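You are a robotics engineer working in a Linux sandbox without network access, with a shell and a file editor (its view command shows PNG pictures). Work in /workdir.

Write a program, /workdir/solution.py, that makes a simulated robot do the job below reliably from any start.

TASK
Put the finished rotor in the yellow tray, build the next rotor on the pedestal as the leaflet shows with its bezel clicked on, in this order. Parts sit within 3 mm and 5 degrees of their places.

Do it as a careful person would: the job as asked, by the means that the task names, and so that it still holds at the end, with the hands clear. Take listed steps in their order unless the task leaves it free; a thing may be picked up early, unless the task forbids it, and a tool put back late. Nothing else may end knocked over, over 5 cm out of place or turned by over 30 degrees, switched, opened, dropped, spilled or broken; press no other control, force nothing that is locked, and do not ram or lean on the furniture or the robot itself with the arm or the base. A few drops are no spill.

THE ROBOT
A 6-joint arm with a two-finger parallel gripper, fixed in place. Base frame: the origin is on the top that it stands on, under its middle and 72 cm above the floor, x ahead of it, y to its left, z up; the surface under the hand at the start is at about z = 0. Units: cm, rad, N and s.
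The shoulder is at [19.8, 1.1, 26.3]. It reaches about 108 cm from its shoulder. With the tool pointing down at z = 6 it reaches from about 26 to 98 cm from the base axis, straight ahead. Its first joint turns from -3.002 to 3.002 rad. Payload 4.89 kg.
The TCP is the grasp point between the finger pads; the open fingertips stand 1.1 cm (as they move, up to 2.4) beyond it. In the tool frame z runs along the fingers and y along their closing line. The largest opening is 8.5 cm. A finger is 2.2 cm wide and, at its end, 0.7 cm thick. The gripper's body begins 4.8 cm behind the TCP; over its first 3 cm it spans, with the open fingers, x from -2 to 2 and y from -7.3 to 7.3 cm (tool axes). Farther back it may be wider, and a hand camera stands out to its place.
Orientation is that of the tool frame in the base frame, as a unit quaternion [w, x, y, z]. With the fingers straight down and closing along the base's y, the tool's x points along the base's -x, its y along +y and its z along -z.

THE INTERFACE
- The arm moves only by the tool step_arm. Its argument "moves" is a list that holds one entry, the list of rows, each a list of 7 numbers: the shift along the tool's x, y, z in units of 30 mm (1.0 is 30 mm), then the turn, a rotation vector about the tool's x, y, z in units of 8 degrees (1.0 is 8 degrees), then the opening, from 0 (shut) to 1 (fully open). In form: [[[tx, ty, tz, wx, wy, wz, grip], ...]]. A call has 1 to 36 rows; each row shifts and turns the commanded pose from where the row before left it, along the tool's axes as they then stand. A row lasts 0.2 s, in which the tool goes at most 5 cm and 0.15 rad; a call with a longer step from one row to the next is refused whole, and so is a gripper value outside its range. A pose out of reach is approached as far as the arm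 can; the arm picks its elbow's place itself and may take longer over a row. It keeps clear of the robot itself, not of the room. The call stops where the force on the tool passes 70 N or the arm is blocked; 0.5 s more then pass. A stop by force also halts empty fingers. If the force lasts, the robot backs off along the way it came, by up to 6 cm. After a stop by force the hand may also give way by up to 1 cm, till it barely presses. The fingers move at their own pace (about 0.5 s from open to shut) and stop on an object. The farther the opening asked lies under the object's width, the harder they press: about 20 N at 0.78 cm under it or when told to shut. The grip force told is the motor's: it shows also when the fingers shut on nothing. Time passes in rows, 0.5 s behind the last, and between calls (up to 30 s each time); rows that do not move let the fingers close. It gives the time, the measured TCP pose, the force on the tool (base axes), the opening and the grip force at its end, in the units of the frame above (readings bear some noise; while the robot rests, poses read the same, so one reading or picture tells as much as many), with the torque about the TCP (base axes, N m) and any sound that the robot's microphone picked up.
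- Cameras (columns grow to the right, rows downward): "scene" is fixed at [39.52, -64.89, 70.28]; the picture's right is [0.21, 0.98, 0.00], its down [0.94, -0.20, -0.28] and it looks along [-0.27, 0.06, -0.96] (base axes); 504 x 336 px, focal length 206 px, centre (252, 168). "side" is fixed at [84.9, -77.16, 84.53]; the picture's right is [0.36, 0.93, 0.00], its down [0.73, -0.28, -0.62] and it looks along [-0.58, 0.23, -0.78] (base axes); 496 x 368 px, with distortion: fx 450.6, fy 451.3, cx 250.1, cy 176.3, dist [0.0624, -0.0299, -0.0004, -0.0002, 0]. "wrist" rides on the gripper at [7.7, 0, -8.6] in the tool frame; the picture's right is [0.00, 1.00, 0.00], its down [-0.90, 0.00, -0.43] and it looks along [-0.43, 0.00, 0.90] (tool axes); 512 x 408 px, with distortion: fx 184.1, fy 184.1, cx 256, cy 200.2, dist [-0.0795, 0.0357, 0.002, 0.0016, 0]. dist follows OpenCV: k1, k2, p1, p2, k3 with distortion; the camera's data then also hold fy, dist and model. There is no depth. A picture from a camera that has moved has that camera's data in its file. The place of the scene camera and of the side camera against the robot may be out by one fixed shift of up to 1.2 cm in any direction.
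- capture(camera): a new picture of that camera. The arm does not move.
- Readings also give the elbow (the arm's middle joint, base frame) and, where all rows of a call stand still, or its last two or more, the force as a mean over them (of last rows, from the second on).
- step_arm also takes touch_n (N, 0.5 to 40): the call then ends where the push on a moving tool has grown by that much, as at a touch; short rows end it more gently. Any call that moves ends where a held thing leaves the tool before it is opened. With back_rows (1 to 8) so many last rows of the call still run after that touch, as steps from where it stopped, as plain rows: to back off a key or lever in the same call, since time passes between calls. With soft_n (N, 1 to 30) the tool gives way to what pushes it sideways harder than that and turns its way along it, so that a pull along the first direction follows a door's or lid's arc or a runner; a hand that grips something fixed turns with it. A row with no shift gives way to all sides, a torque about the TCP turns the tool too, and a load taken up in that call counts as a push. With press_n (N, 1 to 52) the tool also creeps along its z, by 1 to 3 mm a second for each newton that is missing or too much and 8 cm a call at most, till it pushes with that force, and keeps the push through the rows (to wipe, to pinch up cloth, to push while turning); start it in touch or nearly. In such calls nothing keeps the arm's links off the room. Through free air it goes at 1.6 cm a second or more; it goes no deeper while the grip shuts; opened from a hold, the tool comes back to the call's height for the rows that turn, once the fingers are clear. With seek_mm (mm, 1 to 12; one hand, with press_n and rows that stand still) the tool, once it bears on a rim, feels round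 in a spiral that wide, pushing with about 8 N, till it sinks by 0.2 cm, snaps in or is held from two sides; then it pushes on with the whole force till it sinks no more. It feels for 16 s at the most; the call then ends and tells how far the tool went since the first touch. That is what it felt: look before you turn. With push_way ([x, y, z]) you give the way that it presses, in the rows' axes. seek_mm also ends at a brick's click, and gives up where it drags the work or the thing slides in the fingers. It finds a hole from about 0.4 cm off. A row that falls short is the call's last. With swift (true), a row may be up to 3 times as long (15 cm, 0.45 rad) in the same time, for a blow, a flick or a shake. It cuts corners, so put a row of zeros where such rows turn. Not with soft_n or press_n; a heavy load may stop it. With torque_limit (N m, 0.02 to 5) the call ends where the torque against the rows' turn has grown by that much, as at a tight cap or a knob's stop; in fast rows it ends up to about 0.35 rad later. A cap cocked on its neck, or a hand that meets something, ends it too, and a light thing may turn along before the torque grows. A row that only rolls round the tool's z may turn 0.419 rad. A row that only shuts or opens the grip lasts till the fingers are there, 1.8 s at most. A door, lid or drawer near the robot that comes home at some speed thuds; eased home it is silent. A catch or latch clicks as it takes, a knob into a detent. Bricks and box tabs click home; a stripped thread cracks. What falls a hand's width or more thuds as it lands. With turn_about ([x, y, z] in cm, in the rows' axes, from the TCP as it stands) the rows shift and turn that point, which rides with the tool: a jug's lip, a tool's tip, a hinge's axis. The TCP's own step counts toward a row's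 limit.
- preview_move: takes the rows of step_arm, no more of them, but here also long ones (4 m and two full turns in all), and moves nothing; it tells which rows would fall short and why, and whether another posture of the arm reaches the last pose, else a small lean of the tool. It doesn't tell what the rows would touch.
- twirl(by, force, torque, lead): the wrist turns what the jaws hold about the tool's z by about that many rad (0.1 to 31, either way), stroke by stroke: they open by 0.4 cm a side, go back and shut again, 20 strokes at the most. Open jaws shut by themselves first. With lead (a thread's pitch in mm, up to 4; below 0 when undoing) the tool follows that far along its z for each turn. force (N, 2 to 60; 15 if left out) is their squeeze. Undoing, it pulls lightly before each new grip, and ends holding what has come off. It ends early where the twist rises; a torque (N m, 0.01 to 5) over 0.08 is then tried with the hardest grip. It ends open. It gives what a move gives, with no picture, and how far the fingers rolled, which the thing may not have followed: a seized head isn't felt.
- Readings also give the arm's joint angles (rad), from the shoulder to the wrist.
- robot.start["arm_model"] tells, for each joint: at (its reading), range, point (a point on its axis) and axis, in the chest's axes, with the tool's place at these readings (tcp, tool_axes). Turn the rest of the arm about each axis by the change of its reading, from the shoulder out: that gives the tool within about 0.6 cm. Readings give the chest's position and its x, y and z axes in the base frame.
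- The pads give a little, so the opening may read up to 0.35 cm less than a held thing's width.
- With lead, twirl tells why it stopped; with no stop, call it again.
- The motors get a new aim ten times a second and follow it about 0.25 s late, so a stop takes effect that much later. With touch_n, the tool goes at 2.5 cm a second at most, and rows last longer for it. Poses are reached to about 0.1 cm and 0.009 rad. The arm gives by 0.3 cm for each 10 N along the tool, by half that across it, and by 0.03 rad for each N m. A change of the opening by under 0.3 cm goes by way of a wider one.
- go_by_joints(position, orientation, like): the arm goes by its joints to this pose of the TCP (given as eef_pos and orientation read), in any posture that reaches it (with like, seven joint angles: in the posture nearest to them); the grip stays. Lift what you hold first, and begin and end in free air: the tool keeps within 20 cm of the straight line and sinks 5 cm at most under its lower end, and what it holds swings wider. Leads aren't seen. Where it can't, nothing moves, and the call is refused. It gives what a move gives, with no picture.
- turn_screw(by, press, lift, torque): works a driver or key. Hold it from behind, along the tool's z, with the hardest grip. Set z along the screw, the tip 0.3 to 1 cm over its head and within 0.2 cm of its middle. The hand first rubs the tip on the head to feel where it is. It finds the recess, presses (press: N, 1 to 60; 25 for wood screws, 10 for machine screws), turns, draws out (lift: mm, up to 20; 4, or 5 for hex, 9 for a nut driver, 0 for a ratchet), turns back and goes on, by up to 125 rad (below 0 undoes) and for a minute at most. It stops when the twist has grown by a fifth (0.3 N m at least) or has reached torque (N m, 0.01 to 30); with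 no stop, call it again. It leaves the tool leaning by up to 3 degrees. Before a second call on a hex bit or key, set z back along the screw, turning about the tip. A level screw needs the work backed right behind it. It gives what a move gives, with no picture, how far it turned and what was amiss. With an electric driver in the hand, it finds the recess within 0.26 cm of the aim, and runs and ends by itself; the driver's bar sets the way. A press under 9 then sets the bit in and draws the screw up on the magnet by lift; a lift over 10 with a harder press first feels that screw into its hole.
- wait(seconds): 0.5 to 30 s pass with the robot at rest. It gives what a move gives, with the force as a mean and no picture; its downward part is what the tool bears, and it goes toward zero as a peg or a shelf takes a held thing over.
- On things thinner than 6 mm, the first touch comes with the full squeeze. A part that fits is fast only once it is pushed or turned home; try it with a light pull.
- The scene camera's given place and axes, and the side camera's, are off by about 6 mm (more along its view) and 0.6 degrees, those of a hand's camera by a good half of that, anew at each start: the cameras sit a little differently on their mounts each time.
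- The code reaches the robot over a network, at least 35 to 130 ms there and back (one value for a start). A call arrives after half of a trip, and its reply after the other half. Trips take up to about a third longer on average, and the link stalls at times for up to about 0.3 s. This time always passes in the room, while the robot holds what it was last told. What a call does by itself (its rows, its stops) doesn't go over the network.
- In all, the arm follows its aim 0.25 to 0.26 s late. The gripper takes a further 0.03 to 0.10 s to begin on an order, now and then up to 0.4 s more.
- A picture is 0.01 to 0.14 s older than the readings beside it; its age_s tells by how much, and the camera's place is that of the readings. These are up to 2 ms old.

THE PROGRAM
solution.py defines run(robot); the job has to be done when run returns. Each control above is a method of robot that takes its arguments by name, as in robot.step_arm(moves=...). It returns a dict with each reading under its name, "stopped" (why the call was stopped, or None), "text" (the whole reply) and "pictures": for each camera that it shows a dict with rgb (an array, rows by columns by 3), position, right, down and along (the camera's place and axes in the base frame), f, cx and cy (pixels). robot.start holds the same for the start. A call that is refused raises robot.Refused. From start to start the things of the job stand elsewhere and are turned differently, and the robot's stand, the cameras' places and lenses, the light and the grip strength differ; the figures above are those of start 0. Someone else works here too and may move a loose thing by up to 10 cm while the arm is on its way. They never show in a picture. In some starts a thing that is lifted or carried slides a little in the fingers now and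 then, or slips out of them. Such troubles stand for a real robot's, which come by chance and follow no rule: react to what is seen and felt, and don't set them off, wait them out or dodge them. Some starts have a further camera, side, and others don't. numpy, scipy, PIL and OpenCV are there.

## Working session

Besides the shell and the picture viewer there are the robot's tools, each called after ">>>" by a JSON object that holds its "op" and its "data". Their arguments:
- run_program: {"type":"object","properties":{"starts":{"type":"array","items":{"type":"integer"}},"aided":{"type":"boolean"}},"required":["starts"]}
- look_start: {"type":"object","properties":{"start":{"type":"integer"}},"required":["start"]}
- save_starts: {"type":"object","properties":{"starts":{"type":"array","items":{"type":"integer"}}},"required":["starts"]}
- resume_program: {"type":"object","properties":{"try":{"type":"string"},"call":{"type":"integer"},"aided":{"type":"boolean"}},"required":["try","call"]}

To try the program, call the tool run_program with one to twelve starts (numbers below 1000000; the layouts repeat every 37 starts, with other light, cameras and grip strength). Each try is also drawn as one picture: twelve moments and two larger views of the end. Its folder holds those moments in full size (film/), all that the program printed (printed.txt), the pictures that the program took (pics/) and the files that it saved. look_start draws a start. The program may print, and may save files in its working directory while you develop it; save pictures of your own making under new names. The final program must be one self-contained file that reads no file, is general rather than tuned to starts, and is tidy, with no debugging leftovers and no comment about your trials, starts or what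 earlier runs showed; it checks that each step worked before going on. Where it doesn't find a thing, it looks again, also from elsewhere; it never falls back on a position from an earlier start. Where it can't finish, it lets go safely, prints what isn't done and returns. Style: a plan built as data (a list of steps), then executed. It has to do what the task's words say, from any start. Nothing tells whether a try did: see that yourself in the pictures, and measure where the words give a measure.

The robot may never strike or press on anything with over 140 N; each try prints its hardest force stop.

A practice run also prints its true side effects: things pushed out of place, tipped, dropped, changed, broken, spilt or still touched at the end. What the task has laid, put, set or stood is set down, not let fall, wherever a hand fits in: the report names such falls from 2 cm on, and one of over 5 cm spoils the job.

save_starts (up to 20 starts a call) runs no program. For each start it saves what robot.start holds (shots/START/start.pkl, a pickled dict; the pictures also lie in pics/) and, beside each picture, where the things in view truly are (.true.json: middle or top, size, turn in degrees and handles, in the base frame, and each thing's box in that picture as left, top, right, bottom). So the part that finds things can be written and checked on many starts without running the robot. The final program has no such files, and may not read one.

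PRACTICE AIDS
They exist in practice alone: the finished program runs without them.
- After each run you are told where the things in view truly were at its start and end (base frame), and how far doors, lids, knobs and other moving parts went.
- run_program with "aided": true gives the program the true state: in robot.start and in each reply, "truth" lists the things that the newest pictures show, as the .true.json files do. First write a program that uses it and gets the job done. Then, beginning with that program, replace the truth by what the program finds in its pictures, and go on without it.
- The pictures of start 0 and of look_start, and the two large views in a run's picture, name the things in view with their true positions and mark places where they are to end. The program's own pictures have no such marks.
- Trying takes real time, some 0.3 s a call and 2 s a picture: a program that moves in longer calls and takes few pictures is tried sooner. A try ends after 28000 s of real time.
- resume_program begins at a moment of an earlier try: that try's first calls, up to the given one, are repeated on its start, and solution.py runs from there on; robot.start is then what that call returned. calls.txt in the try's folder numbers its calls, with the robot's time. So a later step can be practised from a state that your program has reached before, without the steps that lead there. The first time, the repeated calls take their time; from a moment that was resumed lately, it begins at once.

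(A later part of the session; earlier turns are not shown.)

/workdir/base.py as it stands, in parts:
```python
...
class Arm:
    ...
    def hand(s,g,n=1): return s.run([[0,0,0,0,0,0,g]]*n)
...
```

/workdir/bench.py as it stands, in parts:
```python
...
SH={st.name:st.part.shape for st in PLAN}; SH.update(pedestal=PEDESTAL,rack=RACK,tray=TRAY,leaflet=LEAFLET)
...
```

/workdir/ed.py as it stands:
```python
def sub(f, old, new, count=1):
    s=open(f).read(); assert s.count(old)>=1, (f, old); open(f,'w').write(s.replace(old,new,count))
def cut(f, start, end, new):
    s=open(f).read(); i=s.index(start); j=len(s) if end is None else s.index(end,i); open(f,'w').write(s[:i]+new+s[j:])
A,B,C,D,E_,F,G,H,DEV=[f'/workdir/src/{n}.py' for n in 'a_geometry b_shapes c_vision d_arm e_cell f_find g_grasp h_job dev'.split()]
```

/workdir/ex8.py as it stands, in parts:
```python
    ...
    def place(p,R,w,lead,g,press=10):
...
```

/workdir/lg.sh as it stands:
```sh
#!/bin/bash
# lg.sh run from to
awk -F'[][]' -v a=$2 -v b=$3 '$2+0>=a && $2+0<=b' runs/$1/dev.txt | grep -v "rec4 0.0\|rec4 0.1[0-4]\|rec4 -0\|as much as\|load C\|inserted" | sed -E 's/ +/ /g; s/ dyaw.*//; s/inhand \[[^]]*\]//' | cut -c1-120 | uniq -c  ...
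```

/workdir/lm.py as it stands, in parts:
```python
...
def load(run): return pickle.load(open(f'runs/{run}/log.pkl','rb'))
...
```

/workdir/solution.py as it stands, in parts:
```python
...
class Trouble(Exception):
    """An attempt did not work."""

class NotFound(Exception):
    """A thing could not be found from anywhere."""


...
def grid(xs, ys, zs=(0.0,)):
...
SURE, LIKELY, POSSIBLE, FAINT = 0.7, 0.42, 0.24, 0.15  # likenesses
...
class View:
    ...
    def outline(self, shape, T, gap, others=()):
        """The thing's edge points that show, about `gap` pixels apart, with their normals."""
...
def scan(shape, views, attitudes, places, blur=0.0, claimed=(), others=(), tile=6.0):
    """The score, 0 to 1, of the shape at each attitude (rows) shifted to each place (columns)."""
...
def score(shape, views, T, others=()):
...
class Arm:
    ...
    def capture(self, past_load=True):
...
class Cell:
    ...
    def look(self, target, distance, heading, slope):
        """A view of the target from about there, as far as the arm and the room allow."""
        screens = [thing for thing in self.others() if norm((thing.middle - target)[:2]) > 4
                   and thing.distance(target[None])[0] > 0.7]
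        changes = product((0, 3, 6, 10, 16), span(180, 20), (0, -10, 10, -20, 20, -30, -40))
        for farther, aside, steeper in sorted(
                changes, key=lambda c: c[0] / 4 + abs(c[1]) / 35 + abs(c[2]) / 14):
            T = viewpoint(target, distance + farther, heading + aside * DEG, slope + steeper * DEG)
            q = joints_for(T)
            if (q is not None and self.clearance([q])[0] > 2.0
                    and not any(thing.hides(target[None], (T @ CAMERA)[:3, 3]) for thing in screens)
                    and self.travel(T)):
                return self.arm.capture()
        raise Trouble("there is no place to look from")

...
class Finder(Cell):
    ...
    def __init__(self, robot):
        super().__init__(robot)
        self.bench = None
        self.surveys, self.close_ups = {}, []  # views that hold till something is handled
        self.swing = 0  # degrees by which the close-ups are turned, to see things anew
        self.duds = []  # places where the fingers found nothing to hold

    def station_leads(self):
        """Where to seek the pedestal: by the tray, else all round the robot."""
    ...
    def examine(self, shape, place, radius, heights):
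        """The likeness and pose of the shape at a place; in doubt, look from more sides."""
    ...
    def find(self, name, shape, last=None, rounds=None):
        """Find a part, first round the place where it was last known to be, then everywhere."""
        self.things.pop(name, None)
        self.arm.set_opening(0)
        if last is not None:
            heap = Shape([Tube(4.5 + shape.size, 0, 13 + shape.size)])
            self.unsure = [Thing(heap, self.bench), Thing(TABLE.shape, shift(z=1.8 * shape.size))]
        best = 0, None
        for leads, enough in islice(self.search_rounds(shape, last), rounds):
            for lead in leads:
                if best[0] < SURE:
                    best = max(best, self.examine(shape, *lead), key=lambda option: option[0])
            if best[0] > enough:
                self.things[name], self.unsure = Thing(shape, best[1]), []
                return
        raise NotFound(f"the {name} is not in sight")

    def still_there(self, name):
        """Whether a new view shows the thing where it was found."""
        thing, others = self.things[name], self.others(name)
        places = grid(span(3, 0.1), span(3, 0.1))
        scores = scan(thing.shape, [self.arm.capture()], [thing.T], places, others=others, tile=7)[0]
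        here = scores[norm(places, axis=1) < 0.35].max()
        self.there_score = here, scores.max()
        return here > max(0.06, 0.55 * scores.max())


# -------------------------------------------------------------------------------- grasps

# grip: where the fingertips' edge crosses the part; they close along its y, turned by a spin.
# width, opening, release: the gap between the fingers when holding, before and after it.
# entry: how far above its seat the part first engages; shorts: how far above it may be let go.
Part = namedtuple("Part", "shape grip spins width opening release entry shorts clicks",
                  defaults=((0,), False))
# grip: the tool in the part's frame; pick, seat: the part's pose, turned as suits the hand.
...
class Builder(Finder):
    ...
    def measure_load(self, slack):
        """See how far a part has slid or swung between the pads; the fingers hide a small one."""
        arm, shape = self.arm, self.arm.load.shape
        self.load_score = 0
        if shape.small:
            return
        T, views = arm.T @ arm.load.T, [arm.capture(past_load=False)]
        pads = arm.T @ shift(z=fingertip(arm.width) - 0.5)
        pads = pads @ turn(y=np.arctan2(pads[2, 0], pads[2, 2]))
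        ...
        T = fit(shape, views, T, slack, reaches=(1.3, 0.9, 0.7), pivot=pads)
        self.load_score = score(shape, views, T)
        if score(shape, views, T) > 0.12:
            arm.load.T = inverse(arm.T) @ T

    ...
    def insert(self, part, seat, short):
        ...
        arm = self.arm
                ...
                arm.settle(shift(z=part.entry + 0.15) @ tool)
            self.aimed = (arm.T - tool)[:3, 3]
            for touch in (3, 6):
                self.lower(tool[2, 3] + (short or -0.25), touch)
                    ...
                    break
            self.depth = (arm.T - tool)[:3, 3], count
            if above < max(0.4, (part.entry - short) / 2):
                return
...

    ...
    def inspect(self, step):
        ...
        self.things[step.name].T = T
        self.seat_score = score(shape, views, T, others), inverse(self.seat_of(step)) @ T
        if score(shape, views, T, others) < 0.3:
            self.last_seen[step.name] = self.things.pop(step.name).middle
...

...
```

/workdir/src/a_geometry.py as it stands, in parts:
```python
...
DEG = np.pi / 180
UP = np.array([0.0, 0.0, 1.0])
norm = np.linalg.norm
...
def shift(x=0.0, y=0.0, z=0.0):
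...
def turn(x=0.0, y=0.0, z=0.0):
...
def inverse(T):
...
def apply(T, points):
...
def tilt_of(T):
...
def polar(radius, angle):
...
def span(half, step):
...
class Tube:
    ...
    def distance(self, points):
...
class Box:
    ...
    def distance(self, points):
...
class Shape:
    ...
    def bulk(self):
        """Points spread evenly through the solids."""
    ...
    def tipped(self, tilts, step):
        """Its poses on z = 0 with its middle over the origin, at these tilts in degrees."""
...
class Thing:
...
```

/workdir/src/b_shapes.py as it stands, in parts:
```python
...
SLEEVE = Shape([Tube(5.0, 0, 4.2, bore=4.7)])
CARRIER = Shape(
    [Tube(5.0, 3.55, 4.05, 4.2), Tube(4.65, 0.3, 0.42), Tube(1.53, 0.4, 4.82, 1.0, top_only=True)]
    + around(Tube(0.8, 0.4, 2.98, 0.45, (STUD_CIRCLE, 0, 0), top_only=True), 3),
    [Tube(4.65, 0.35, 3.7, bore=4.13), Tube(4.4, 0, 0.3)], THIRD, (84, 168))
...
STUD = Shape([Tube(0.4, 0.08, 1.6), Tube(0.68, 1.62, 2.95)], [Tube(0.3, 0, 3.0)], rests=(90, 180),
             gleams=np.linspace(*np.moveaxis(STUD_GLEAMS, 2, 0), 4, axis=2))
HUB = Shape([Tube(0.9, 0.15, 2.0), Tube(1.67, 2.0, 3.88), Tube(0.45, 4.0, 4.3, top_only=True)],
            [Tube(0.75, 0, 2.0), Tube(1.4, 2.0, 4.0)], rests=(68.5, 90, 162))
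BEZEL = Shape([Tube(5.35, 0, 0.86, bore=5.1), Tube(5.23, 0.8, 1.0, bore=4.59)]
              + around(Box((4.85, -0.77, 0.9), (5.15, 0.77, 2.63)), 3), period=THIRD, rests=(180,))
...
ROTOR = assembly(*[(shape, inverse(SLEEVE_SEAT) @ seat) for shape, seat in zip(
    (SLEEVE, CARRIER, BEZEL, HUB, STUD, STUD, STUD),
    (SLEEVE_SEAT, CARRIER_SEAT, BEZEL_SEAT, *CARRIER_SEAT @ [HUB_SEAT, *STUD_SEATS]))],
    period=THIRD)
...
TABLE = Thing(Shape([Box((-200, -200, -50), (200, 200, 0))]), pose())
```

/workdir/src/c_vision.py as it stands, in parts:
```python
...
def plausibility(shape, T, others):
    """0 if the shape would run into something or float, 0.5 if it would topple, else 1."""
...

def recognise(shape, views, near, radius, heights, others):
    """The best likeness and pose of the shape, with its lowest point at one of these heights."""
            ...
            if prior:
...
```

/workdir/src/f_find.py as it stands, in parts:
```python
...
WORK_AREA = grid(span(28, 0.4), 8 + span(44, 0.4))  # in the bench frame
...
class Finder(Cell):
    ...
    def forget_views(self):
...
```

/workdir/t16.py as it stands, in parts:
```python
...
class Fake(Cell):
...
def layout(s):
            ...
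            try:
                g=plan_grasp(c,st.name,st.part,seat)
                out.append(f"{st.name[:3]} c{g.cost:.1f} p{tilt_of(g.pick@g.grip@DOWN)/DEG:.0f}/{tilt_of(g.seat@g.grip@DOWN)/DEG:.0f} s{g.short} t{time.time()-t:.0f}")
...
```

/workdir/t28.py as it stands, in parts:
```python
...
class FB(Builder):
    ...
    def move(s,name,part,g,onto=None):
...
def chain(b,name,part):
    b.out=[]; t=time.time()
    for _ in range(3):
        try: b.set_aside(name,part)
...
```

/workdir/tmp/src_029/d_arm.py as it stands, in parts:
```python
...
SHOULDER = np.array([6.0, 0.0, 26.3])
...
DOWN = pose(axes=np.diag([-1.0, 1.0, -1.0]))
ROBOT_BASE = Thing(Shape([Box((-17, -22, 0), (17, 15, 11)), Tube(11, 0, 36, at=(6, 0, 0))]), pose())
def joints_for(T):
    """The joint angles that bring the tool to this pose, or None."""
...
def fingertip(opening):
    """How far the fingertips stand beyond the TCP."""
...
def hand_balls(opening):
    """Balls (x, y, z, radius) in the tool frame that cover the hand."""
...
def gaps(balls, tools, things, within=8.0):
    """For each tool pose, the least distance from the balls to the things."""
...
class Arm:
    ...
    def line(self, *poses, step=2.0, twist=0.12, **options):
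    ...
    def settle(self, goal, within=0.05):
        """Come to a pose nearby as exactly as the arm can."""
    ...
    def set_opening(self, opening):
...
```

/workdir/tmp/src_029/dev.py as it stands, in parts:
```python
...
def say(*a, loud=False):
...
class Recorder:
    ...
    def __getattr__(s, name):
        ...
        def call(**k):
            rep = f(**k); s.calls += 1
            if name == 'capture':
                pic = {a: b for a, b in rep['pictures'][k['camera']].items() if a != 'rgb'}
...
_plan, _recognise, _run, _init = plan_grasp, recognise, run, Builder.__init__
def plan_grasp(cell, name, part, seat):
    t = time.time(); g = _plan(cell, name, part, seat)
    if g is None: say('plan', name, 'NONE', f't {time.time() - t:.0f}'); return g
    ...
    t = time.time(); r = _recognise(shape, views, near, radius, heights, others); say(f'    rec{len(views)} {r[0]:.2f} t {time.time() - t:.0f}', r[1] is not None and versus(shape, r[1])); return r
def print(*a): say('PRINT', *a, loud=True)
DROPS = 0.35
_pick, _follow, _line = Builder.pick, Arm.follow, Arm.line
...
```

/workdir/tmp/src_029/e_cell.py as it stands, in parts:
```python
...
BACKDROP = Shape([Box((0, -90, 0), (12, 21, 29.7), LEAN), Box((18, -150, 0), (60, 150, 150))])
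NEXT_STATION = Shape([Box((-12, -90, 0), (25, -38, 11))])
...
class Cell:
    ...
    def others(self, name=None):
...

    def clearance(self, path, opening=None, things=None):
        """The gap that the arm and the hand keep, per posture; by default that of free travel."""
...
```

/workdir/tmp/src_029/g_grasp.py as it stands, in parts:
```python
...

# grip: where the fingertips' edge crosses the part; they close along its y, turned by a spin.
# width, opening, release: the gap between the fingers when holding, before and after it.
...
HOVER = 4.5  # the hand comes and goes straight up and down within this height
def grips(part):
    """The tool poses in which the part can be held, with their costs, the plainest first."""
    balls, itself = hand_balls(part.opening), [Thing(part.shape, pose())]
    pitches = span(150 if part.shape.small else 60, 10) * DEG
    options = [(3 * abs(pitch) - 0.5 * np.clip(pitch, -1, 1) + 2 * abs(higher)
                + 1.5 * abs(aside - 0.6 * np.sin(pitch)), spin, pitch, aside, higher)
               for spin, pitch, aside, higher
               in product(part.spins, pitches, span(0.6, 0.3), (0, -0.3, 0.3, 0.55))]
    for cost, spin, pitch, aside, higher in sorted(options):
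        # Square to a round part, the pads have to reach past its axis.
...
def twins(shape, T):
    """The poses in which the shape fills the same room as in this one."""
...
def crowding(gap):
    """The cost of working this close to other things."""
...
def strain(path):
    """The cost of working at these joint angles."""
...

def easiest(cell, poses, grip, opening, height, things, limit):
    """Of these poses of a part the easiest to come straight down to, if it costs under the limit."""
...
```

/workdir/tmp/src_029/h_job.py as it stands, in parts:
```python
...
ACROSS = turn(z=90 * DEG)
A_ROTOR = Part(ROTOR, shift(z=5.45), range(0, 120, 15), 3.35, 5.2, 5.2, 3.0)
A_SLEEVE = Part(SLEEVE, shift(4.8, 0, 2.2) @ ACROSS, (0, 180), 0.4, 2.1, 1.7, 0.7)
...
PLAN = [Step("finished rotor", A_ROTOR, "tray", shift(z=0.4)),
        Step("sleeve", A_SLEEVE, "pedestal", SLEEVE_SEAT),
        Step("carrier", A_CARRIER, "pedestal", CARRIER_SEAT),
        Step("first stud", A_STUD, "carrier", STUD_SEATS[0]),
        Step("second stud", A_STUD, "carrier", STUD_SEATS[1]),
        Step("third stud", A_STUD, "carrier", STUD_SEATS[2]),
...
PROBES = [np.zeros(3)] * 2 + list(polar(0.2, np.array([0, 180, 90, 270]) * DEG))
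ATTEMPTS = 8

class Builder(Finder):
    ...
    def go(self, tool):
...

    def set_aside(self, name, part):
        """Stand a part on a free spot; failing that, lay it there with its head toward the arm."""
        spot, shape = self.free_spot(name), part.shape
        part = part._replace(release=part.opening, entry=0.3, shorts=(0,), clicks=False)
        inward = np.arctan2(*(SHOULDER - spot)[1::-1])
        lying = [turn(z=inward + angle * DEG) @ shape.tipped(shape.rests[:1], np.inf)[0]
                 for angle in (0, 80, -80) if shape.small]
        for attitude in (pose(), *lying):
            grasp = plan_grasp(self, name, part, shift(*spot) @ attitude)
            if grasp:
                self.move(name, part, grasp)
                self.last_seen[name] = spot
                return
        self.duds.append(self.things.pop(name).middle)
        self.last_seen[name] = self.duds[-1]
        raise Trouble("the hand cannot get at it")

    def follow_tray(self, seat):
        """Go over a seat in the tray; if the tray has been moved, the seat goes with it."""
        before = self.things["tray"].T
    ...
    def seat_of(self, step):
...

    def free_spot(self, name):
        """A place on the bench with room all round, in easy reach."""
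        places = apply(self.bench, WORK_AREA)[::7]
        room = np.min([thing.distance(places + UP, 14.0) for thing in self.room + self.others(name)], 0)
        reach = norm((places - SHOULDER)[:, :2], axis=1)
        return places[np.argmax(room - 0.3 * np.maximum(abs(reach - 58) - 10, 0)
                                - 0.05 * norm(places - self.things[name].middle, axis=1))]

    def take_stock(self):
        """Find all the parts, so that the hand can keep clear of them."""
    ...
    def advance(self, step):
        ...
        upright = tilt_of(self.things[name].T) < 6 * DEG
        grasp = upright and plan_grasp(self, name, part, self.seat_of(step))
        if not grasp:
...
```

```bash
cd /workdir && cat > e1.py <<'EOF'
from ed import *
cut(G,'# grip: where the fingertips','HOVER =','''# grip: where the fingertips' edge crosses the part; they close along its y. The hand may be
# turned round it by one of the spins, and lean by up to the pitch, both in degrees.
# width, opening, release: the gap between the fingers when holding, before and after it.
# entry: how far above its seat the part first engages; shorts: how far above it may be let go.
Part = namedtuple("Part", "shape grip spins pitch width opening release entry shorts clicks",
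                  defaults=((0,), False))
# grip: the tool in the part's frame; pick, seat: the part's pose, turned as suits the hand.
Grasp = namedtuple("Grasp", "cost grip pick seat short")

''')
sub(G,'''    pitches = span(150 if part.shape.small else 60, 10) * DEG
''','')
sub(G,'product(part.spins, pitches, span(0.6, 0.3)','product(part.spins, span(part.pitch, 10) * DEG, span(0.6, 0.3)')
cut(G,'def easiest(',None,'''def easiest(cell, options, grip, opening, height, things, limit):
    """Of these (cost, pose) of a part the easiest to come down to, if it costs under the limit."""
    tools, best = [T @ grip for _, T in options], (np.inf, None)
    leans = [cost + 3 * abs(tool[2, 1]) for (cost, _), tool in zip(options, tools)]
    floors = leans + crowding(gaps(hand_balls(opening), tools, things, 4.7))
    floors = [floor + strain([joints_for(tool)]) if floor < limit else np.inf
              for floor, tool in zip(floors, tools)]
    for k in np.argsort(floors):
        if floors[k] >= min(limit, best[0] - 0.1):
            break
        path = [joints_for(shift(z=z) @ tools[k]) for z in (0, 0.7, 1.5, 3, height)]
        if strain(path) < np.inf:
            cost = leans[k] + strain(path) + crowding(cell.clearance(path, opening, things).min())
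            best = min(best, (cost, options[k][1]), key=lambda option: option[0])
    return best


def plan_grasp(cell, name, part, seats, skews=(0,)):
    """The best way to take the part from where it lies to one of the seats, or None.

    The fingers may come askew by one of the skews, in degrees; in closing they align the part.
    """
    best, things = Grasp(np.inf, None, None, None, 0), [TABLE, *cell.others(name)]
    picks = [(abs(skew) / 10, T @ part.grip @ turn(x=skew * DEG) @ inverse(part.grip))
             for T in twins(part.shape, cell.things[name].T) for skew in skews]
    seats = [(8 * tilt_of(T), T) for seat in seats for T in twins(part.shape, seat)]
    for cost, grip in grips(part):
        if cost >= best.cost:
            break
        taking, pick = easiest(cell, picks, grip, part.opening, HOVER, things, best.cost - cost)
        for short in part.shorts:
            if cost + taking + short < best.cost:
                placing, seat = easiest(cell, seats, shift(z=short) @ grip, part.release,
                                        part.entry + 3, things, best.cost - cost - taking - short)
                if cost + taking + short + placing < best.cost:
                    best = Grasp(cost + taking + short + placing, grip, pick, seat, short)
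    return None if best.grip is None else best


''')
cut(H,'A_ROTOR =','PLAN =','''A_ROTOR = Part(ROTOR, shift(z=5.45), range(0, 120, 15), 60, 3.35, 5.2, 5.2, 3.0)
A_SLEEVE = Part(SLEEVE, shift(4.8, 0, 2.2) @ ACROSS, (0, 180), 60, 0.4, 2.1, 1.7, 0.7)
A_CARRIER = Part(CARRIER, shift(z=3.5), (0, 30, 60, 90), 60, 3.02, 4.2, 3.8, 3.5)
A_STUD = Part(STUD, shift(z=2.1), (0,), 150, 1.37, 2.5, 1.9, 1.7, (0, 0.4, 0.8))
A_HUB = Part(HUB, shift(z=2.4), (0,), 150, 3.35, 4.6, 4.2, 2.0, (0, 0.4, 0.8))
A_BEZEL = Part(BEZEL, shift(5.0, 0, 1.35) @ ACROSS, (0, 180), 60, 0.35, 1.9, 1.6, 0.8, clicks=True)
STUD_BY_ITS_ENDS = Part(STUD, shift(0, 0.4, 1.5) @ turn(x=90 * DEG), (0,), 0, 3.0, 4.0, 4.0, 0.3)

''')
cut(H,'    def set_aside(','        self.duds.append(self.things.pop','''    def set_aside(self, name, part):
        """Stand a part on a free spot; failing that, lay it there with its head toward the arm."""
        spot, shape = self.free_spot(name), part.shape
        inward = np.arctan2(*(SHOULDER - spot)[1::-1])
        lying = [shift(*spot) @ turn(z=inward + angle * DEG) @ shape.tipped(shape.rests[:1], np.inf)[0]
                 for angle in (0, 80, -80) if shape.small]
        part = part._replace(release=part.opening, entry=0.3, shorts=(0,), clicks=False)
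        ways = [(part, (0,))]
        if shape.small:
            ways.append((part, (-17, 17)))
        if shape is STUD:
            ways.append((STUD_BY_ITS_ENDS, (0, -12, 12)))
        for held, skews in ways:
            grasp = plan_grasp(self, name, held, [shift(*spot), *lying], skews)
            if grasp:
                self.move(name, held, grasp)
                self.last_seen[name] = spot
                return
''')
sub(H,'plan_grasp(self, name, part, self.seat_of(step))','plan_grasp(self, name, part, [self.seat_of(step)])')
sub(DEV,'''def plan_grasp(cell, name, part, seat):
    t = time.time(); g = _plan(cell, name, part, seat)''','''def plan_grasp(cell, name, part, *a):
    t = time.time(); g = _plan(cell, name, part, *a)''')
sub('t16.py','plan_grasp(c,st.name,st.part,seat)','plan_grasp(c,st.name,st.part,[seat])')
EOF
python3 e1.py; cat > t49.py <<'EOF'
exec(open('t28.py').read().split("rng=")[0])
cv2.setNumThreads(1)
def _mv(s,name,part,g,onto=None):
    sk=norm(np.cross(g.pick[:3,2],s.things[name].T[:3,2]))>0.1
    s.out.append(f"{'E' if part.width==3.0 else ''}{'K' if sk else ''}c{g.cost:.0f} p{tilt_of(g.pick@g.grip@DOWN)/DEG:.0f}>T{tilt_of(g.seat)/DEG:.0f}"); s.things[name]=Thing(part.shape,g.seat)
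FB.move=_mv
def case(rng,part,tilt):
    while 1:
        s=rng.integers(37); b=FB(layout(s))
        for st in PLAN[:3]: b.things[st.name]=Thing(st.part.shape,b.things[st.onto].T@st.seat)
        src=[t for n,t in b.things.items() if 'stud' in n]
        if not src: continue
        a=src[rng.integers(len(src))]; b.things={n:t for n,t in b.things.items() if t is not a}
        for _ in range(60):
            p=(b.bench[:3,3]+(a.middle-b.bench[:3,3])*rng.random()+rng.normal(0,4,3))*(1,1,0); A=turn(z=rng.uniform(0,6.28))@part.shape.tipped([tilt],np.inf)[0]
            for z,where in ((0,'table'),(0.42,'tray'),(1.27,'plate'),(2.52,'rack')):
                T=shift(*p+z*UP)@A; P=np.vstack([apply(T,part.shape.corners),apply(T,part.shape.bulk[::5])]); d={n:o.distance(P).min() for n,o in [*enumerate(b.room),*b.things.items()]}
                if min(d.values())>0.0: break
            else: continue
            if plausibility(part.shape,T,b.others())<1 or (z==0 and min(d.values())>1.5): continue
            n=min(d,key=d.get); b.things['x']=Thing(part.shape,T); return b,f"{s} {where} {apply(inverse(b.bench),p)[:2].round(1)} {n} {d[n]:.1f}"
if __name__=='__main__':
    rng=np.random.default_rng(int(sys.argv[1]))
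    for k in range(int(sys.argv[2])):
        part,tilt=[(A_STUD,90),(A_HUB,68.5)][k%4==3]; b,txt=case(rng,part,tilt)
        print('stud' if part is A_STUD else 'hub',txt,chain(b,'x',part),flush=True)
EOF
export OMP_NUM_THREADS=1 OPENBLAS_NUM_THREADS=1; time (timeout 500 python3 t49.py 0 20 > tmp/o0.txt & timeout 500 python3 t49.py 1 20 > tmp/o1.txt; wait); sort tmp/o0.txt tmp/o1.txt -k1,1 -k3,3
```

```text
hub 0 plate [-3.9  9.2] tray 0.0 c5 p9>T0 t4
hub 2 plate [0.8 6.5] pedestal 0.1 c3 p18>T0 t1
hub 28 plate [-4.3 -3.3] pedestal 0.0 Kc8 p43>T0 t9
hub 31 plate [ 6.  -0.7] pedestal 0.1 c2 p48>T0 t0
hub 17 rack [14.4  8.5] rack 0.0 c2 p39>T0 t0
hub 25 rack [15.2 13.7] rack 0.0 c2 p29>T0 t0
hub 1 table [-9.  -3.1] pedestal 1.0 c1 p58>T0 t0
hub 2 table [ 9.5 -5. ] pedestal 1.3 c2 p38>T0 t0
hub 33 table [-8.7 29.9] tray 0.9 c3 p18>T0 t1
hub 22 tray [7.8 3.6] pedestal 0.2 c5 p60>T0 t2
stud 10 plate [3.8 4. ] pedestal 0.0 FAIL t15
stud 11 plate [ 1.5 -5.1] pedestal 0.0 c6 p33>T0 t2
stud 14 plate [ 5.9 -1.6] pedestal 0.0 c5 p33>T0 t2
stud 15 plate [4.6 5.3] pedestal 0.0 c24 p46>T90 c6 p40>T0 t7
stud 3 plate [ 3.4 -4.2] pedestal 0.0 Kc8 p38>T0 t9
stud 30 plate [3.4 6.2] pedestal 0.0 c23 p40>T90 c7 p30>T0 t7
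stud 31 plate [4.2 2.5] pedestal 0.0 FAIL t13
stud 35 plate [-5.6 -0.8] pedestal 0.0 c5 p40>T0 t2
stud 35 plate [-6.   3.5] pedestal 0.0 c26 p60>T90 c6 p30>T0 t6
stud 35 plate [-6. -3.] pedestal 0.0 c7 p25>T0 t3
stud 36 plate [5.7 2.5] pedestal 0.0 FAIL t14
stud 7 plate [-0.6  7.3] tray 0.2 c6 p33>T0 t5
stud 13 rack [13.1 17.1] rack 0.0 c5 p60>T0 t1
stud 14 rack [12.3 22.2] rack 0.0 c5 p33>T0 t2
stud 17 rack [12.7  9.7] rack 0.0 c20 p0>T90 c8 p30>T0 t6
stud 23 rack [11.8  5.9] rack 0.1 c20 p15>T90 c7 p30>T0 t6
stud 0 table [-8.   2.9] pedestal 0.5 EKc18 p19>T90 c5 p50>T0 t14
stud 10 table [8.7 2.9] pedestal 1.3 c22 p40>T90 c6 p30>T0 t5
stud 12 table [ 6.3 17.8] tray 0.7 Ec14 p0>T90 c5 p50>T0 t13
stud 15 table [-0.9  8.1] second stud 0.4 FAIL t18
stud 16 table [-8.  26.7] tray 0.9 Kc23 p0>T90 c5 p40>T0 t10
stud 18 table [18.2 25.2] rack 0.8 Kc9 p30>T0 t8
stud 19 table [7.  7.2] pedestal 0.3 c23 p0>T90 c6 p30>T0 t6
stud 21 table [-0.1 26. ] tray 0.3 FAIL t12
stud 32 table [5.4 8.5] tray 0.1 FAIL t17
stud 5 table [ 4.8 -8.3] pedestal 0.8 c23 p40>T90 c6 p30>T0 t4
stud 9 table [ 0.4 -8.4] pedestal 1.4 c6 p30>T0 t2
stud 16 tray [13.2  4.5] rack 0.0 c22 p20>T90 c5 p50>T0 t5
stud 2 tray [-7.2 11.6] tray 0.0 FAIL t18
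stud 30 tray [14.9  4.8] rack 0.0 Ec15 p15>T90 c5 p50>T0 t9
real	2m24.378s
user	4m19.087s
sys	0m0.443s
```

```bash
cd /workdir && cat > e1.py <<'EOF'
from ed import *
sub(A,'''class NotFound(Exception):''','''class NoView(Trouble):
    """The camera cannot be brought to see a place."""


class NotFound(Exception):''')
sub(E_,'raise Trouble("there is no place to look from")','raise NoView("there is no place to look from")')
sub(F,'''                if best[0] < SURE:
                    best = max(best, self.examine(shape, *lead), key=lambda option: option[0])
''','''                if best[0] < SURE:
                    with suppress(NoView):
                        best = max(best, self.examine(shape, *lead), key=lambda option: option[0])
''')
cut(F,'    def still_there(',None,'''    def still_there(self, name):
        """Whether the thing has stayed where it was found, as far as a new view can tell."""
        thing, others, view = self.things[name], self.others(name), self.arm.capture()
        showing, whole = (len(view.outline(thing.shape, thing.T, 2.0, screens)[0])
                          for screens in ([*view.hand, *others], ()))
        places = grid(span(3, 0.1), span(3, 0.1))
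        scores = scan(thing.shape, [view], [thing.T], places, others=others, tile=7)[0]
        here = scores[norm(places, axis=1) < 0.35].max()
        self.there_score = here, scores.max(), showing / whole  # DEV
        found_again = any(norm(thing.middle - place) < 0.3 for place in self.doubted)
        if showing < 0.3 * whole or found_again or here > max(0.06, 0.55 * scores.max()):
            return True
        self.doubted.append(thing.middle)
        return False


''')
sub(F,'''        self.duds = []  # places where the fingers found nothing to hold
''','''        self.duds = []  # places where the fingers found nothing to hold
        self.doubted = []  # places where a last glance missed a thing
''')
sub(H,'        self.load_score = 0\n','        self.load_score = 0  # DEV\n')
sub(H,'        self.load_score = score(shape, views, T)\n','        self.load_score = score(shape, views, T)  # DEV\n')
sub(H,'self.aimed = (arm.T - tool)[:3, 3]\n','self.aimed = (arm.T - tool)[:3, 3]  # DEV\n')
sub(H,'self.depth = (arm.T - tool)[:3, 3], count\n','self.depth = (arm.T - tool)[:3, 3], count  # DEV\n')
sub(H,'inverse(self.seat_of(step)) @ T\n','inverse(self.seat_of(step)) @ T  # DEV\n')
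sub(DEV,'DROPS = 0.35','DROPS = 0.0; CAP = 750')
sub(DEV,"            rep = f(**k); s.calls += 1\n","            if s.calls >= CAP: raise RuntimeError('cap')\n            rep = f(**k); s.calls += 1\n")
sub(DEV,"def print(*a): say('PRINT', *a, loud=True)","def print(*a): say('PRINT', str(a[0])[:110], loud=True)")
EOF
python3 e1.py; cat > mk.sh <<'EOF'
#!/bin/bash
cd /workdir
if [ "$1" = final ]; then cat src/[a-h]_*.py | grep -v '# DEV$' > solution.py; else cat src/[a-h]_*.py src/dev.py > solution.py; fi
python3 -c "import ast;ast.parse(open('solution.py').read())" && wc -l solution.py
EOF
./mk.sh
```

```text
1608 solution.py
```

>>> {"op": "run_program", "data": {"starts": [7,34], "aided": true}}

```text
start 7: the program ran to its end; ended at 878 s after 471 calls; force stops 0; side effects: none; picture: runs/030_start7/film.png
truly, at the start (base frame, cm): finished rotor middle [60.7, 29.8, 9.5], turned -135.0 degrees; yellow tray top [68.4, 48.8, 0.4], turned 117.0 degrees; aluminium sleeve middle [39.9, 28.2, 2.1], turned 73.0 degrees; moulded carrier middle [58.9, 15.1, 2.4], turned 85.0 degrees; drive stud middle [77.3, 35.5, 1.5], turned -49.0 degrees; drive stud middle [53.8, 39.3, 1.5], turned -13.0 degrees; drive stud middle [61.7, 38.5, 1.2], turned -26.0 degrees; steel hub middle [82.4, 42.8, 2.2], turned 77.0 degrees; tabbed bezel middle [89.2, 57.0, 1.4], turned -93.0 degrees; leaflet middle [79.3, 6.7, 13.3], turned -139.0 degrees; filter bowl middle [38.7, -7.6, 4.7], turned -135.0 degrees; baffle nut middle [29.6, 1.6, 0.8], turned -135.0 degrees
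truly, at the end (base frame, cm): finished rotor middle [68.5, 48.5, 4.3], turned 177.0 degrees; yellow tray top [68.4, 48.8, 0.4], turned 117.0 degrees; aluminium sleeve middle [60.6, 29.9, 7.7], turned 66.0 degrees; moulded carrier middle [60.6, 29.9, 8.7], turned 105.0 degrees; drive stud middle [61.3, 32.7, 9.1], turned 14.0 degrees; drive stud middle [62.6, 27.8, 9.1], turned -77.0 degrees; drive stud middle [57.8, 29.1, 9.1], turned -176.0 degrees; steel hub middle [60.6, 29.9, 11.3], turned 75.0 degrees; tabbed bezel middle [60.6, 29.9, 11.0], turned -15.0 degrees; yellow tray middle [68.4, 48.8, 1.0], turned 117.0 degrees; leaflet middle [79.3, 6.7, 13.3], turned -139.0 degrees
[471] end 877.8 pics 141 real 1016 cpu 106 MB 362

start 34: the program ran to its end; ended at 1611 s after 727 calls; force stops 0; side effects: none; picture: runs/030_start34/film.png
truly, at the start (base frame, cm): finished rotor middle [59.0, -26.8, 9.5], turned 180.0 degrees; yellow tray top [78.7, -20.2, 0.4], turned -33.0 degrees; aluminium sleeve middle [38.3, -38.0, 2.1], turned -30.0 degrees; moulded carrier middle [55.2, -37.6, 2.4], turned -106.0 degrees; drive stud middle [92.5, -51.3, 1.5], turned 74.0 degrees; drive stud middle [57.5, -17.3, 1.5], turned -122.0 degrees; drive stud middle [82.2, -38.1, 1.5], turned 110.0 degrees; steel hub middle [76.0, -36.2, 1.6], turned -115.0 degrees; tabbed bezel middle [98.5, -21.3, 1.4], turned 70.0 degrees; filter bowl middle [17.0, -37.8, 4.7], turned 180.0 degrees; leaflet middle [0.0, -58.2, 13.3], turned 180.0 degrees; baffle nut middle [17.0, -24.8, 0.8], turned 180.0 degrees; clogged element middle [-14.0, -38.8, 2.0], turned 180.0 degrees
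truly, at the end (base frame, cm): finished rotor middle [78.6, -20.2, 4.3], turned -153.0 degrees; yellow tray top [78.7, -20.2, 0.4], turned -33.0 degrees; aluminium sleeve middle [59.0, -26.8, 7.7], turned -1.0 degrees; moulded carrier middle [59.0, -26.8, 8.7], turned -60.0 degrees; drive stud middle [91.5, -48.3, 0.7], turned 58.0 degrees; drive stud middle [61.5, -25.3, 9.1], turned -49.0 degrees; drive stud middle [82.2, -38.1, 1.5], turned 110.0 degrees; steel hub middle [76.0, -36.2, 1.6], turned -115.0 degrees; tabbed bezel middle [98.5, -21.3, 1.4], turned 70.0 degrees; yellow tray middle [78.7, -20.2, 1.0], turned -33.0 degrees
[245]    ! step_arm stopped in row 8: the held thing left the tool; the commanded pose is    [89.53, -40.03, 11.91] [-0.3, 1.0, 0.9] 0.0
[248] PRINT second stud: the move was stopped in row 8: the held thing left the tool; the commanded pose is now the measur
[282]    ! step_arm stopped in row 1: the held thing left the tool; the commanded pose is    [91.07, -47.14, 3.5] [0.5, -0.3, 0.4] 0.01
[285] PRINT second stud: the fingers did not get hold of it
[311] PRINT second stud: the hand cannot get at it
[321] PRINT second stud: the hand cannot get at it
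[381] PRINT second stud: the hand cannot get at it
[489] PRINT second stud: the hand cannot get at it
[511] PRINT second stud: the hand cannot get at it
[725] PRINT second stud: it is no longer where it was
[726] PRINT Stopped: no success with the second stud. Not done: second stud, third stud, hub, bezel.
[727] end 1610.5 pics 301 real 2110 cpu 554 MB 420
```

```bash
cd /workdir; ./lg.sh 030_start34 195 330; grep -n "plan\|find\|there" runs/030_start7/dev.txt | cut -d: -f2- | sed -E 's/ +/ /g; s/ dyaw.*//; s/inhand \[[^]]*\]//' | cut -c1-120 | grep "stud"
```

```text
[206] SEAT carrier 0.63 off [ 0.07 0.08 -0.05] tilt 0.0 yaw 119.6 at [ 59.09 -26.87 8.66] err [-0.01 0.03 -0.04] tilt 0.
[206] plan first stud cost 2.2 tilt 0/0 short 0.8 t 2  to [ 61.59 -25.45 7.55] 0
[209] there first stud [0.3 0.3 1. ] at [ 57.51 -17.35 1.5 ] err [ 0.01 -0.05 0. ] tilt 0.0/0
[234] SEAT first stud 0.51 off [0.06 0.05 0.1 ] tilt 0.0 yaw 0.0 at [ 61.53 -25.29 9.15] err [0.03 0.01 0.05] tilt 0.0/0
2 [234] plan second stud NONE t 2
[234] plan second stud cost 5.6 tilt 20/10 short 0 t 1  to [61. -6.8 0. ] 0
[237] there second stud [0.22 0.22 1. ] at [ 92.5 -51.34 1.5 ] err [-0. -0.04 0. ] tilt 0.0/0
[245] ! step_arm stopped in row 8: the held thing left the tool; the commanded pose is [89.53, -40.03, 11.91] [-0.3, 1.0
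[245] insert TROUBLE the move was stopped in row 8: the held thing left the tool; the commanded pose is now the measured
[248] PRINT second stud: the move was stopped in row 8: the held thing left the tool; the commanded pose is now the meas
[249] ! step_arm REACH [89.29, -40.02, 33.42] [0.4, 0.5, -0.1] 2.48
[266] rec4 1.89 t 1 at [ 91.35 -47.63 0.68] err [-0.05 -0.03 -0.02] tilt 90.0/90
[275] rec8 1.40 t 2 at [ 91.36 -47.64 0.68] err [-0.04 -0.04 -0.02] tilt 90.0/90
[275] find second stud at [ 91.36 -47.64 0.68] err [-0.04 -0.04 -0.02] tilt 90.0/90
[275] plan second stud NONE t 2
[275] plan second stud NONE t 3
[275] plan second stud cost 19.5 tilt 19/0 short 0 t 0  to [61.08 -8.3 0.68] 90
[278] there second stud [0.31 0.31 1. ] at [ 91.36 -47.64 0.68] err [-0.04 -0.04 -0.02] tilt 90.0/90
[282] ! step_arm stopped in row 1: the held thing left the tool; the commanded pose is [91.07, -47.14, 3.5] [0.5, -0.3, 
[285] PRINT second stud: the fingers did not get hold of it
[286] ! step_arm REACH [90.78, -47.09, 19.08] [-1.0, -0.3, 0.5] 4.01
[303] rec4 1.86 t 1 at [ 91.44 -48.28 0.68] err [-0.06 0.02 -0.02] tilt 90.0/90
[311] rec8 1.44 t 2 at [ 91.45 -48.29 0.68] err [-0.05 0.01 -0.02] tilt 90.0/90
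[311] find second stud at [ 91.45 -48.29 0.68] err [-0.05 0.01 -0.02] tilt 90.0/90
[311] plan second stud NONE t 1
[311] plan second stud NONE t 2
[311] plan second stud NONE t 0
[311] PRINT second stud: the hand cannot get at it
[312] ! step_arm REACH [88.75, -48.33, 22.81] [0.2, 0.0, 0.6] 0.01
[321] rec4 1.86 t 1 at [ 91.44 -48.28 0.68] err [-0.06 0.02 -0.02] tilt 90.0/90
[321] rec8 1.44 t 2 at [ 91.45 -48.29 0.68] err [-0.05 0.01 -0.02] tilt 90.0/90
[321] find second stud at [ 91.45 -48.29 0.68] err [-0.05 0.01 -0.02] tilt 90.0/90
[321] plan second stud NONE t 1
[321] plan second stud NONE t 2
[321] plan second stud NONE t 0
[321] PRINT second stud: the hand cannot get at it
[322] ! step_arm REACH [89.96, -44.31, 26.11] [0.5, -0.4, 0.1] 0.01
[94] find first stud at [53.82 39.21 1.5 ] err [ 0.02 -0.09 0. ] tilt 0.0/0
[103] find second stud at [77.28 35.54 1.5 ] err [-0.02 0.04 0. ] tilt 0.0/0
[172] find third stud at [61.71 38.47 1.15] err [ 0.01 -0.03 -0.05] tilt 113.4/116
[259] plan first stud cost 2.2 tilt 0/0 short 0.8 t 2  to [62.61 27.77 7.54] 0
[262] there first stud [0.24 0.24 1. ] at [53.82 39.21 1.5 ] err [ 0.02 -0.09 0. ] tilt 0.0/0
[288] plan second stud cost 2.2 tilt 0/0 short 0.8 t 2  to [61.31 32.67 7.54] 0
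[291] there second stud [0.27 0.27 1. ] at [77.28 35.54 1.5 ] err [-0.02 0.04 0. ] tilt 0.0/0
[317] plan third stud cost 23.2 tilt 3/20 short 0 t 6  to [45.04 44.63 0.68] 90
[320] there third stud [0.15 0.15 1. ] at [61.71 38.47 1.15] err [ 0.01 -0.03 -0.05] tilt 113.4/116
[358] find third stud at [45.84 43.49 0.68] err [-0.06 -0.01 -0.02] tilt 90.0/90
[358] plan third stud cost 6.0 tilt 40/50 short 0 t 1  to [45.96 43.44 0. ] 0
[362] there third stud [0.21 0.21 0.76] at [45.84 43.49 0.68] err [-0.06 -0.01 -0.02] tilt 90.0/90
[392] find third stud at [45.9 43.46 1.5 ] err [ 0. -0.04 0. ] tilt 0.0/0
[392] plan third stud cost 2.1 tilt 10/10 short 0.8 t 2  to [57.82 29.13 7.54] 0
[395] there third stud [0.32 0.32 1. ] at [45.9 43.46 1.5 ] err [ 0. -0.04 0. ] tilt 0.0/0
```

```bash
cd /workdir && grep -a "plan second stud cost\|inserted" runs/030_start34/dev.txt | cut -c1-170; ls runs/030_start34/pics | sort -n | grep png | awk -F_ '$1>230 && $1<290' | tr '\n' ' '; python3 mont.py tmp/a.png 2 1.0 runs/030_start34/pics/{238,279}_wrist.png 2>&1 | tail -1
```

```text
[138]   inserted [ 0.04 -0.01  3.18] [-0.01  0.    0.03] 0
[167]   inserted [0.03 0.02 0.89] [0.01 0.04 0.01] 0
[196]   inserted [-0.02 -0.    3.61] [ 0.08 -0.05  0.04] 0
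[224]   inserted [0.02 0.04 1.85] [-0.02  0.03  0.71] 0
[234] plan second stud cost 5.6 tilt 20/10 short 0 t 1 inhand [0.5 0.  3. ] to [61.  -6.8  0. ] 0
[275] plan second stud cost 19.5 tilt 19/0 short 0 t 0 inhand [0.3  0.   2.49] to [61.08 -8.3   0.68] 90
[719] plan second stud cost 9.0 tilt 53/60 short 0 t 4 inhand [0.08 0.   2.57] to [65.8 -0.   0. ] 0
235_wrist.png 237_wrist.png 239_wrist.png 243_wrist.png 265_wrist.png 267_wrist.png 270_wrist.png 273_wrist.png 289_wrist.png 
```

```bash
cd /workdir && cat > e1.py <<'EOF'
from ed import *
sub(G,'''# turned round it by one of the spins, and lean by up to the pitch, both in degrees.
''','''# turned round it by one of the spins and lean by up to the pitch, both in degrees; a grip that
# allows no pitch has to be at just that height.
''')
sub(G,'''span(0.6, 0.3), (0, -0.3, 0.3, 0.55))]''','''span(0.6, 0.3),
                          (0, -0.3, 0.3, 0.55) if part.pitch else (0,))]''')
s=open(G).read()
s+='''def plan_push(cell, name):
    """Tool poses between which the shut fingers push a part to a roomier place, or None."""
    thing, others, balls = cell.things[name], cell.others(name), hand_balls(0)
    corners, stances = apply(thing.T, thing.shape.corners), []
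    foot = thing.middle * (1, 1, 0) + (corners[:, 2].min() + 0.35) * UP
    for pitch, roll, yaw in product((0, 20, -20, 40, -40), (0, 20, -20), range(0, 360, 20)):
        T = (turn(z=yaw * DEG) @ turn(y=pitch * DEG) @ turn(x=roll * DEG) @ DOWN
             @ shift(z=-fingertip(0)))
        stances.append(shift(*foot - UP * apply(T, balls[:, :3])[:, 2].min()) @ T)
    stances = np.array([T for T in stances if joints_for(T) is not None]).reshape(-1, 4, 4)
    pushes = np.vstack([polar(length, np.arange(16) * 22.5 * DEG) for length in (2.5, 5.0)])
    for push in pushes[np.argsort(-cell.roominess(name, foot + pushes))]:
        swept, way = np.vstack(np.linspace(corners, corners + push, 6)), push / norm(push)
        if not len(stances) or min(other.distance(swept).min() for other in others) < -0.15:
            continue
        ends = shift(*push - 1.4 * way) @ stances
        ends_free = gaps(balls, ends, cell.room + others, 4.7) > 0.15
        for back in np.array([1.7, 2.3, 2.9]) + thing.shape.size - STUD.size:
            starts = shift(*-back * way) @ stances
            free = ends_free & (gaps(balls, starts, [thing, *cell.room, *others], 4.7) > 0.15)
            for start, end in zip(starts[free], ends[free]):
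                path = [joints_for(shift(z=z) @ T) for T in np.linspace(start, end, 4)
                        for z in (0, 2, HOVER)]
                if strain(path) < np.inf and cell.clearance(path, 0, others).min() > 0.15:
                    return start, end
    return None


'''
open(G,'w').write(s)
sub(H,'shift(0, 0.4, 1.5) @ turn(x=90 * DEG)','shift(0, 0.3, 1.5) @ turn(x=90 * DEG)')
cut(H,'        self.duds.append(self.things.pop(name).middle)','    def follow_tray','''        self.push_clear(name)

    def push_clear(self, name):
        """Push a part that cannot be gripped to where there is more room."""
        arm, thing = self.arm, self.things[name]
        stroke = thing.shape.small and plan_push(self, name)
        if stroke:
            arm.set_opening(0)
            self.go(shift(z=HOVER) @ stroke[0])
            arm.settle(shift(z=HOVER) @ stroke[0], 0.1)
            if arm.line(stroke[0], step=0.45, touch_n=6):
                arm.line(stroke[1], step=0.25, touch_n=6)
            arm.line(shift(z=HOVER) @ arm.T, step=0.8)
        self.last_seen[name] = self.things.pop(name).middle
        self.forget_views()
        if not stroke:
            self.duds.append(thing.middle)
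            raise Trouble("the hand cannot get at it")

''')
cut(H,'    def free_spot(','    def take_stock','''    def free_spot(self, name):
        places = apply(self.bench, WORK_AREA)[::7]
        return places[np.argmax(self.roominess(name, places + UP)
                                - 0.05 * norm(places - self.things[name].middle, axis=1))]

''')
sub(E_,'''    def clearance(self''','''    def roominess(self, name, places):
        """How well each place suits this part: with room all round, and in easy reach."""
        room = np.min([thing.distance(places, 14.0) for thing in self.room + self.others(name)], 0)
        return room - 0.3 * np.maximum(abs(norm((places - SHOULDER)[:, :2], axis=1) - 58) - 10, 0)

    def clearance(self''')
sub(H,'ATTEMPTS = 8','ATTEMPTS = 10')
sub(DEV,'def recognise(','''_push = plan_push
def plan_push(cell, name):
    t = time.time(); r = _push(cell, name); say('push', name, f't {time.time() - t:.0f}', r and (r[0][:3, 3], r[1][:3, 3], round(tilt_of(r[0] @ DOWN) / DEG))); return r
def recognise(''')
s=open('t49.py').read()
s=s.replace("def case(",'''def _pc(s,name):
    t=time.time(); r=plan_push(s,name)
    if not r: raise Trouble()
    d=(r[1]-r[0])[:3,3]; th=s.things[name]; tip=apply(r[1],(0,0,2.37)); way=d/norm(d); L=(tip-th.middle)@way+1.4
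    s.out.append(f"PUSH {L:.1f} p{tilt_of(r[0]@DOWN)/DEG:.0f} t{time.time()-t:.0f}"); T=shift(*way*L)@th.T
    while min(o.distance(apply(T,th.shape.corners)).min() for o in [TABLE]+s.others(name))>0.06: T=shift(z=-0.05)@T
    s.things[name]=Thing(th.shape,T)
FB.push_clear=_pc
def case(''')
open('t49.py','w').write(s)
EOF
python3 e1.py; sed -i 's/for _ in range(3):/for _ in range(5):/' t28.py; cat > t50.py <<'EOF'
exec(open('t49.py').read().split("if __name__=='__main__':\n    rng")[0]); exec(open('bench.py').read().split("if __name__")[0].split('\n',2)[2])
def cell_of(run,call):
    log=pickle.load(open(f'runs/{run}/log.pkl','rb')); e=[e for e in log if e['call']>=call][0]
    c=Fake(); c.things={n:Thing(SH[n],T) for n,T in e['things'].items()}; B=c.things['pedestal'].T
    c.room=[ROBOT_BASE,Thing(BACKDROP,c.things['leaflet'].T),Thing(NEXT_STATION,B)]; return FB(c)
if __name__=='__main__':
  for run,call,p,yaws in (('030_start34',300,(91.45,-48.29),(58,238,148,10)),('028_start5',636,(64.9,-29.4),(0,45,90,135)),('028_start2',731,(63.1,-31.3),(0,45,90,135))):
    for yaw in yaws:
        b=cell_of(run,call); b.things['x']=Thing(STUD,shift(*p)@turn(z=yaw*DEG)@STUD.tipped([90],np.inf)[0])
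        print(run,yaw,f"{min(o.distance(apply(b.things['x'].T,STUD.corners)).min() for o in b.others('x')):.1f}",chain(b,'x',A_STUD),flush=True)
EOF
export OMP_NUM_THREADS=1 OPENBLAS_NUM_THREADS=1; time (timeout 550 python3 t50.py > tmp/o0.txt & timeout 550 python3 t49.py 1 20 > tmp/o1.txt; wait); cat tmp/o0.txt; grep "PUSH\|FAIL" tmp/o1.txt; wc -l tmp/o1.txt
```

```text
030_start34 58 3.4 PUSH 5.0 p28 t0 Ec16 p30>T90 c5 p50>T0 t14
030_start34 238 3.2 PUSH 5.0 p44 t0 PUSH 5.0 p44 t0 PUSH 5.0 p44 t0 PUSH 2.5 p28 t0 PUSH 2.5 p40 t0 t25
030_start34 148 2.6 PUSH 5.0 p28 t0 c5 p40>T0 t6
030_start34 10 2.7 Ec16 p45>T90 c5 p50>T0 t6
028_start5 0 -0.2 Kc24 p10>T90 c7 p30>T0 t22
028_start5 45 -0.2 Kc25 p0>T90 c7 p30>T0 t25
028_start5 90 0.1 Ec15 p0>T90 c5 p50>T0 t21
028_start5 135 0.3 Kc23 p0>T90 c7 p30>T0 t20
028_start2 0 0.4 c7 p30>T0 t5
028_start2 45 0.4 Kc24 p10>T90 c6 p30>T0 t26
028_start2 90 1.2 Ec14 p0>T90 c5 p50>T0 t23
028_start2 135 0.6 c23 p30>T90 c6 p30>T0 t8
stud 10 plate [3.8 4. ] pedestal 0.0 FAIL t43
stud 36 plate [5.7 2.5] pedestal 0.0 PUSH 5.0 p44 t7 c23 p50>T90 c7 p30>T0 t35
stud 32 table [5.4 8.5] tray 0.1 PUSH 2.5 p44 t1 c20 p0>T90 c6 p30>T0 t27
stud 0 table [-8.   2.9] pedestal 0.5 PUSH 5.0 p40 t4 c22 p20>T90 c5 p50>T0 t26
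stud 15 table [-0.9  8.1] second stud 0.4 FAIL t21
20 tmp/o1.txt
real	4m5.303s
user	6m27.799s
sys	0m1.068s
```

```bash
cd /workdir && python3 - <<'EOF'
from ed import *
sub(E_,'''        return room - 0.3 * np.maximum(abs(norm((places - SHOULDER)[:, :2], axis=1) - 58) - 10, 0)
''','''        reach = norm((places - SHOULDER)[:, :2], axis=1)
        return room - 0.035 * np.maximum(abs(reach - 58) - 10, 0) ** 2
''')
EOF
./mk.sh
```

```text
1659 solution.py
```

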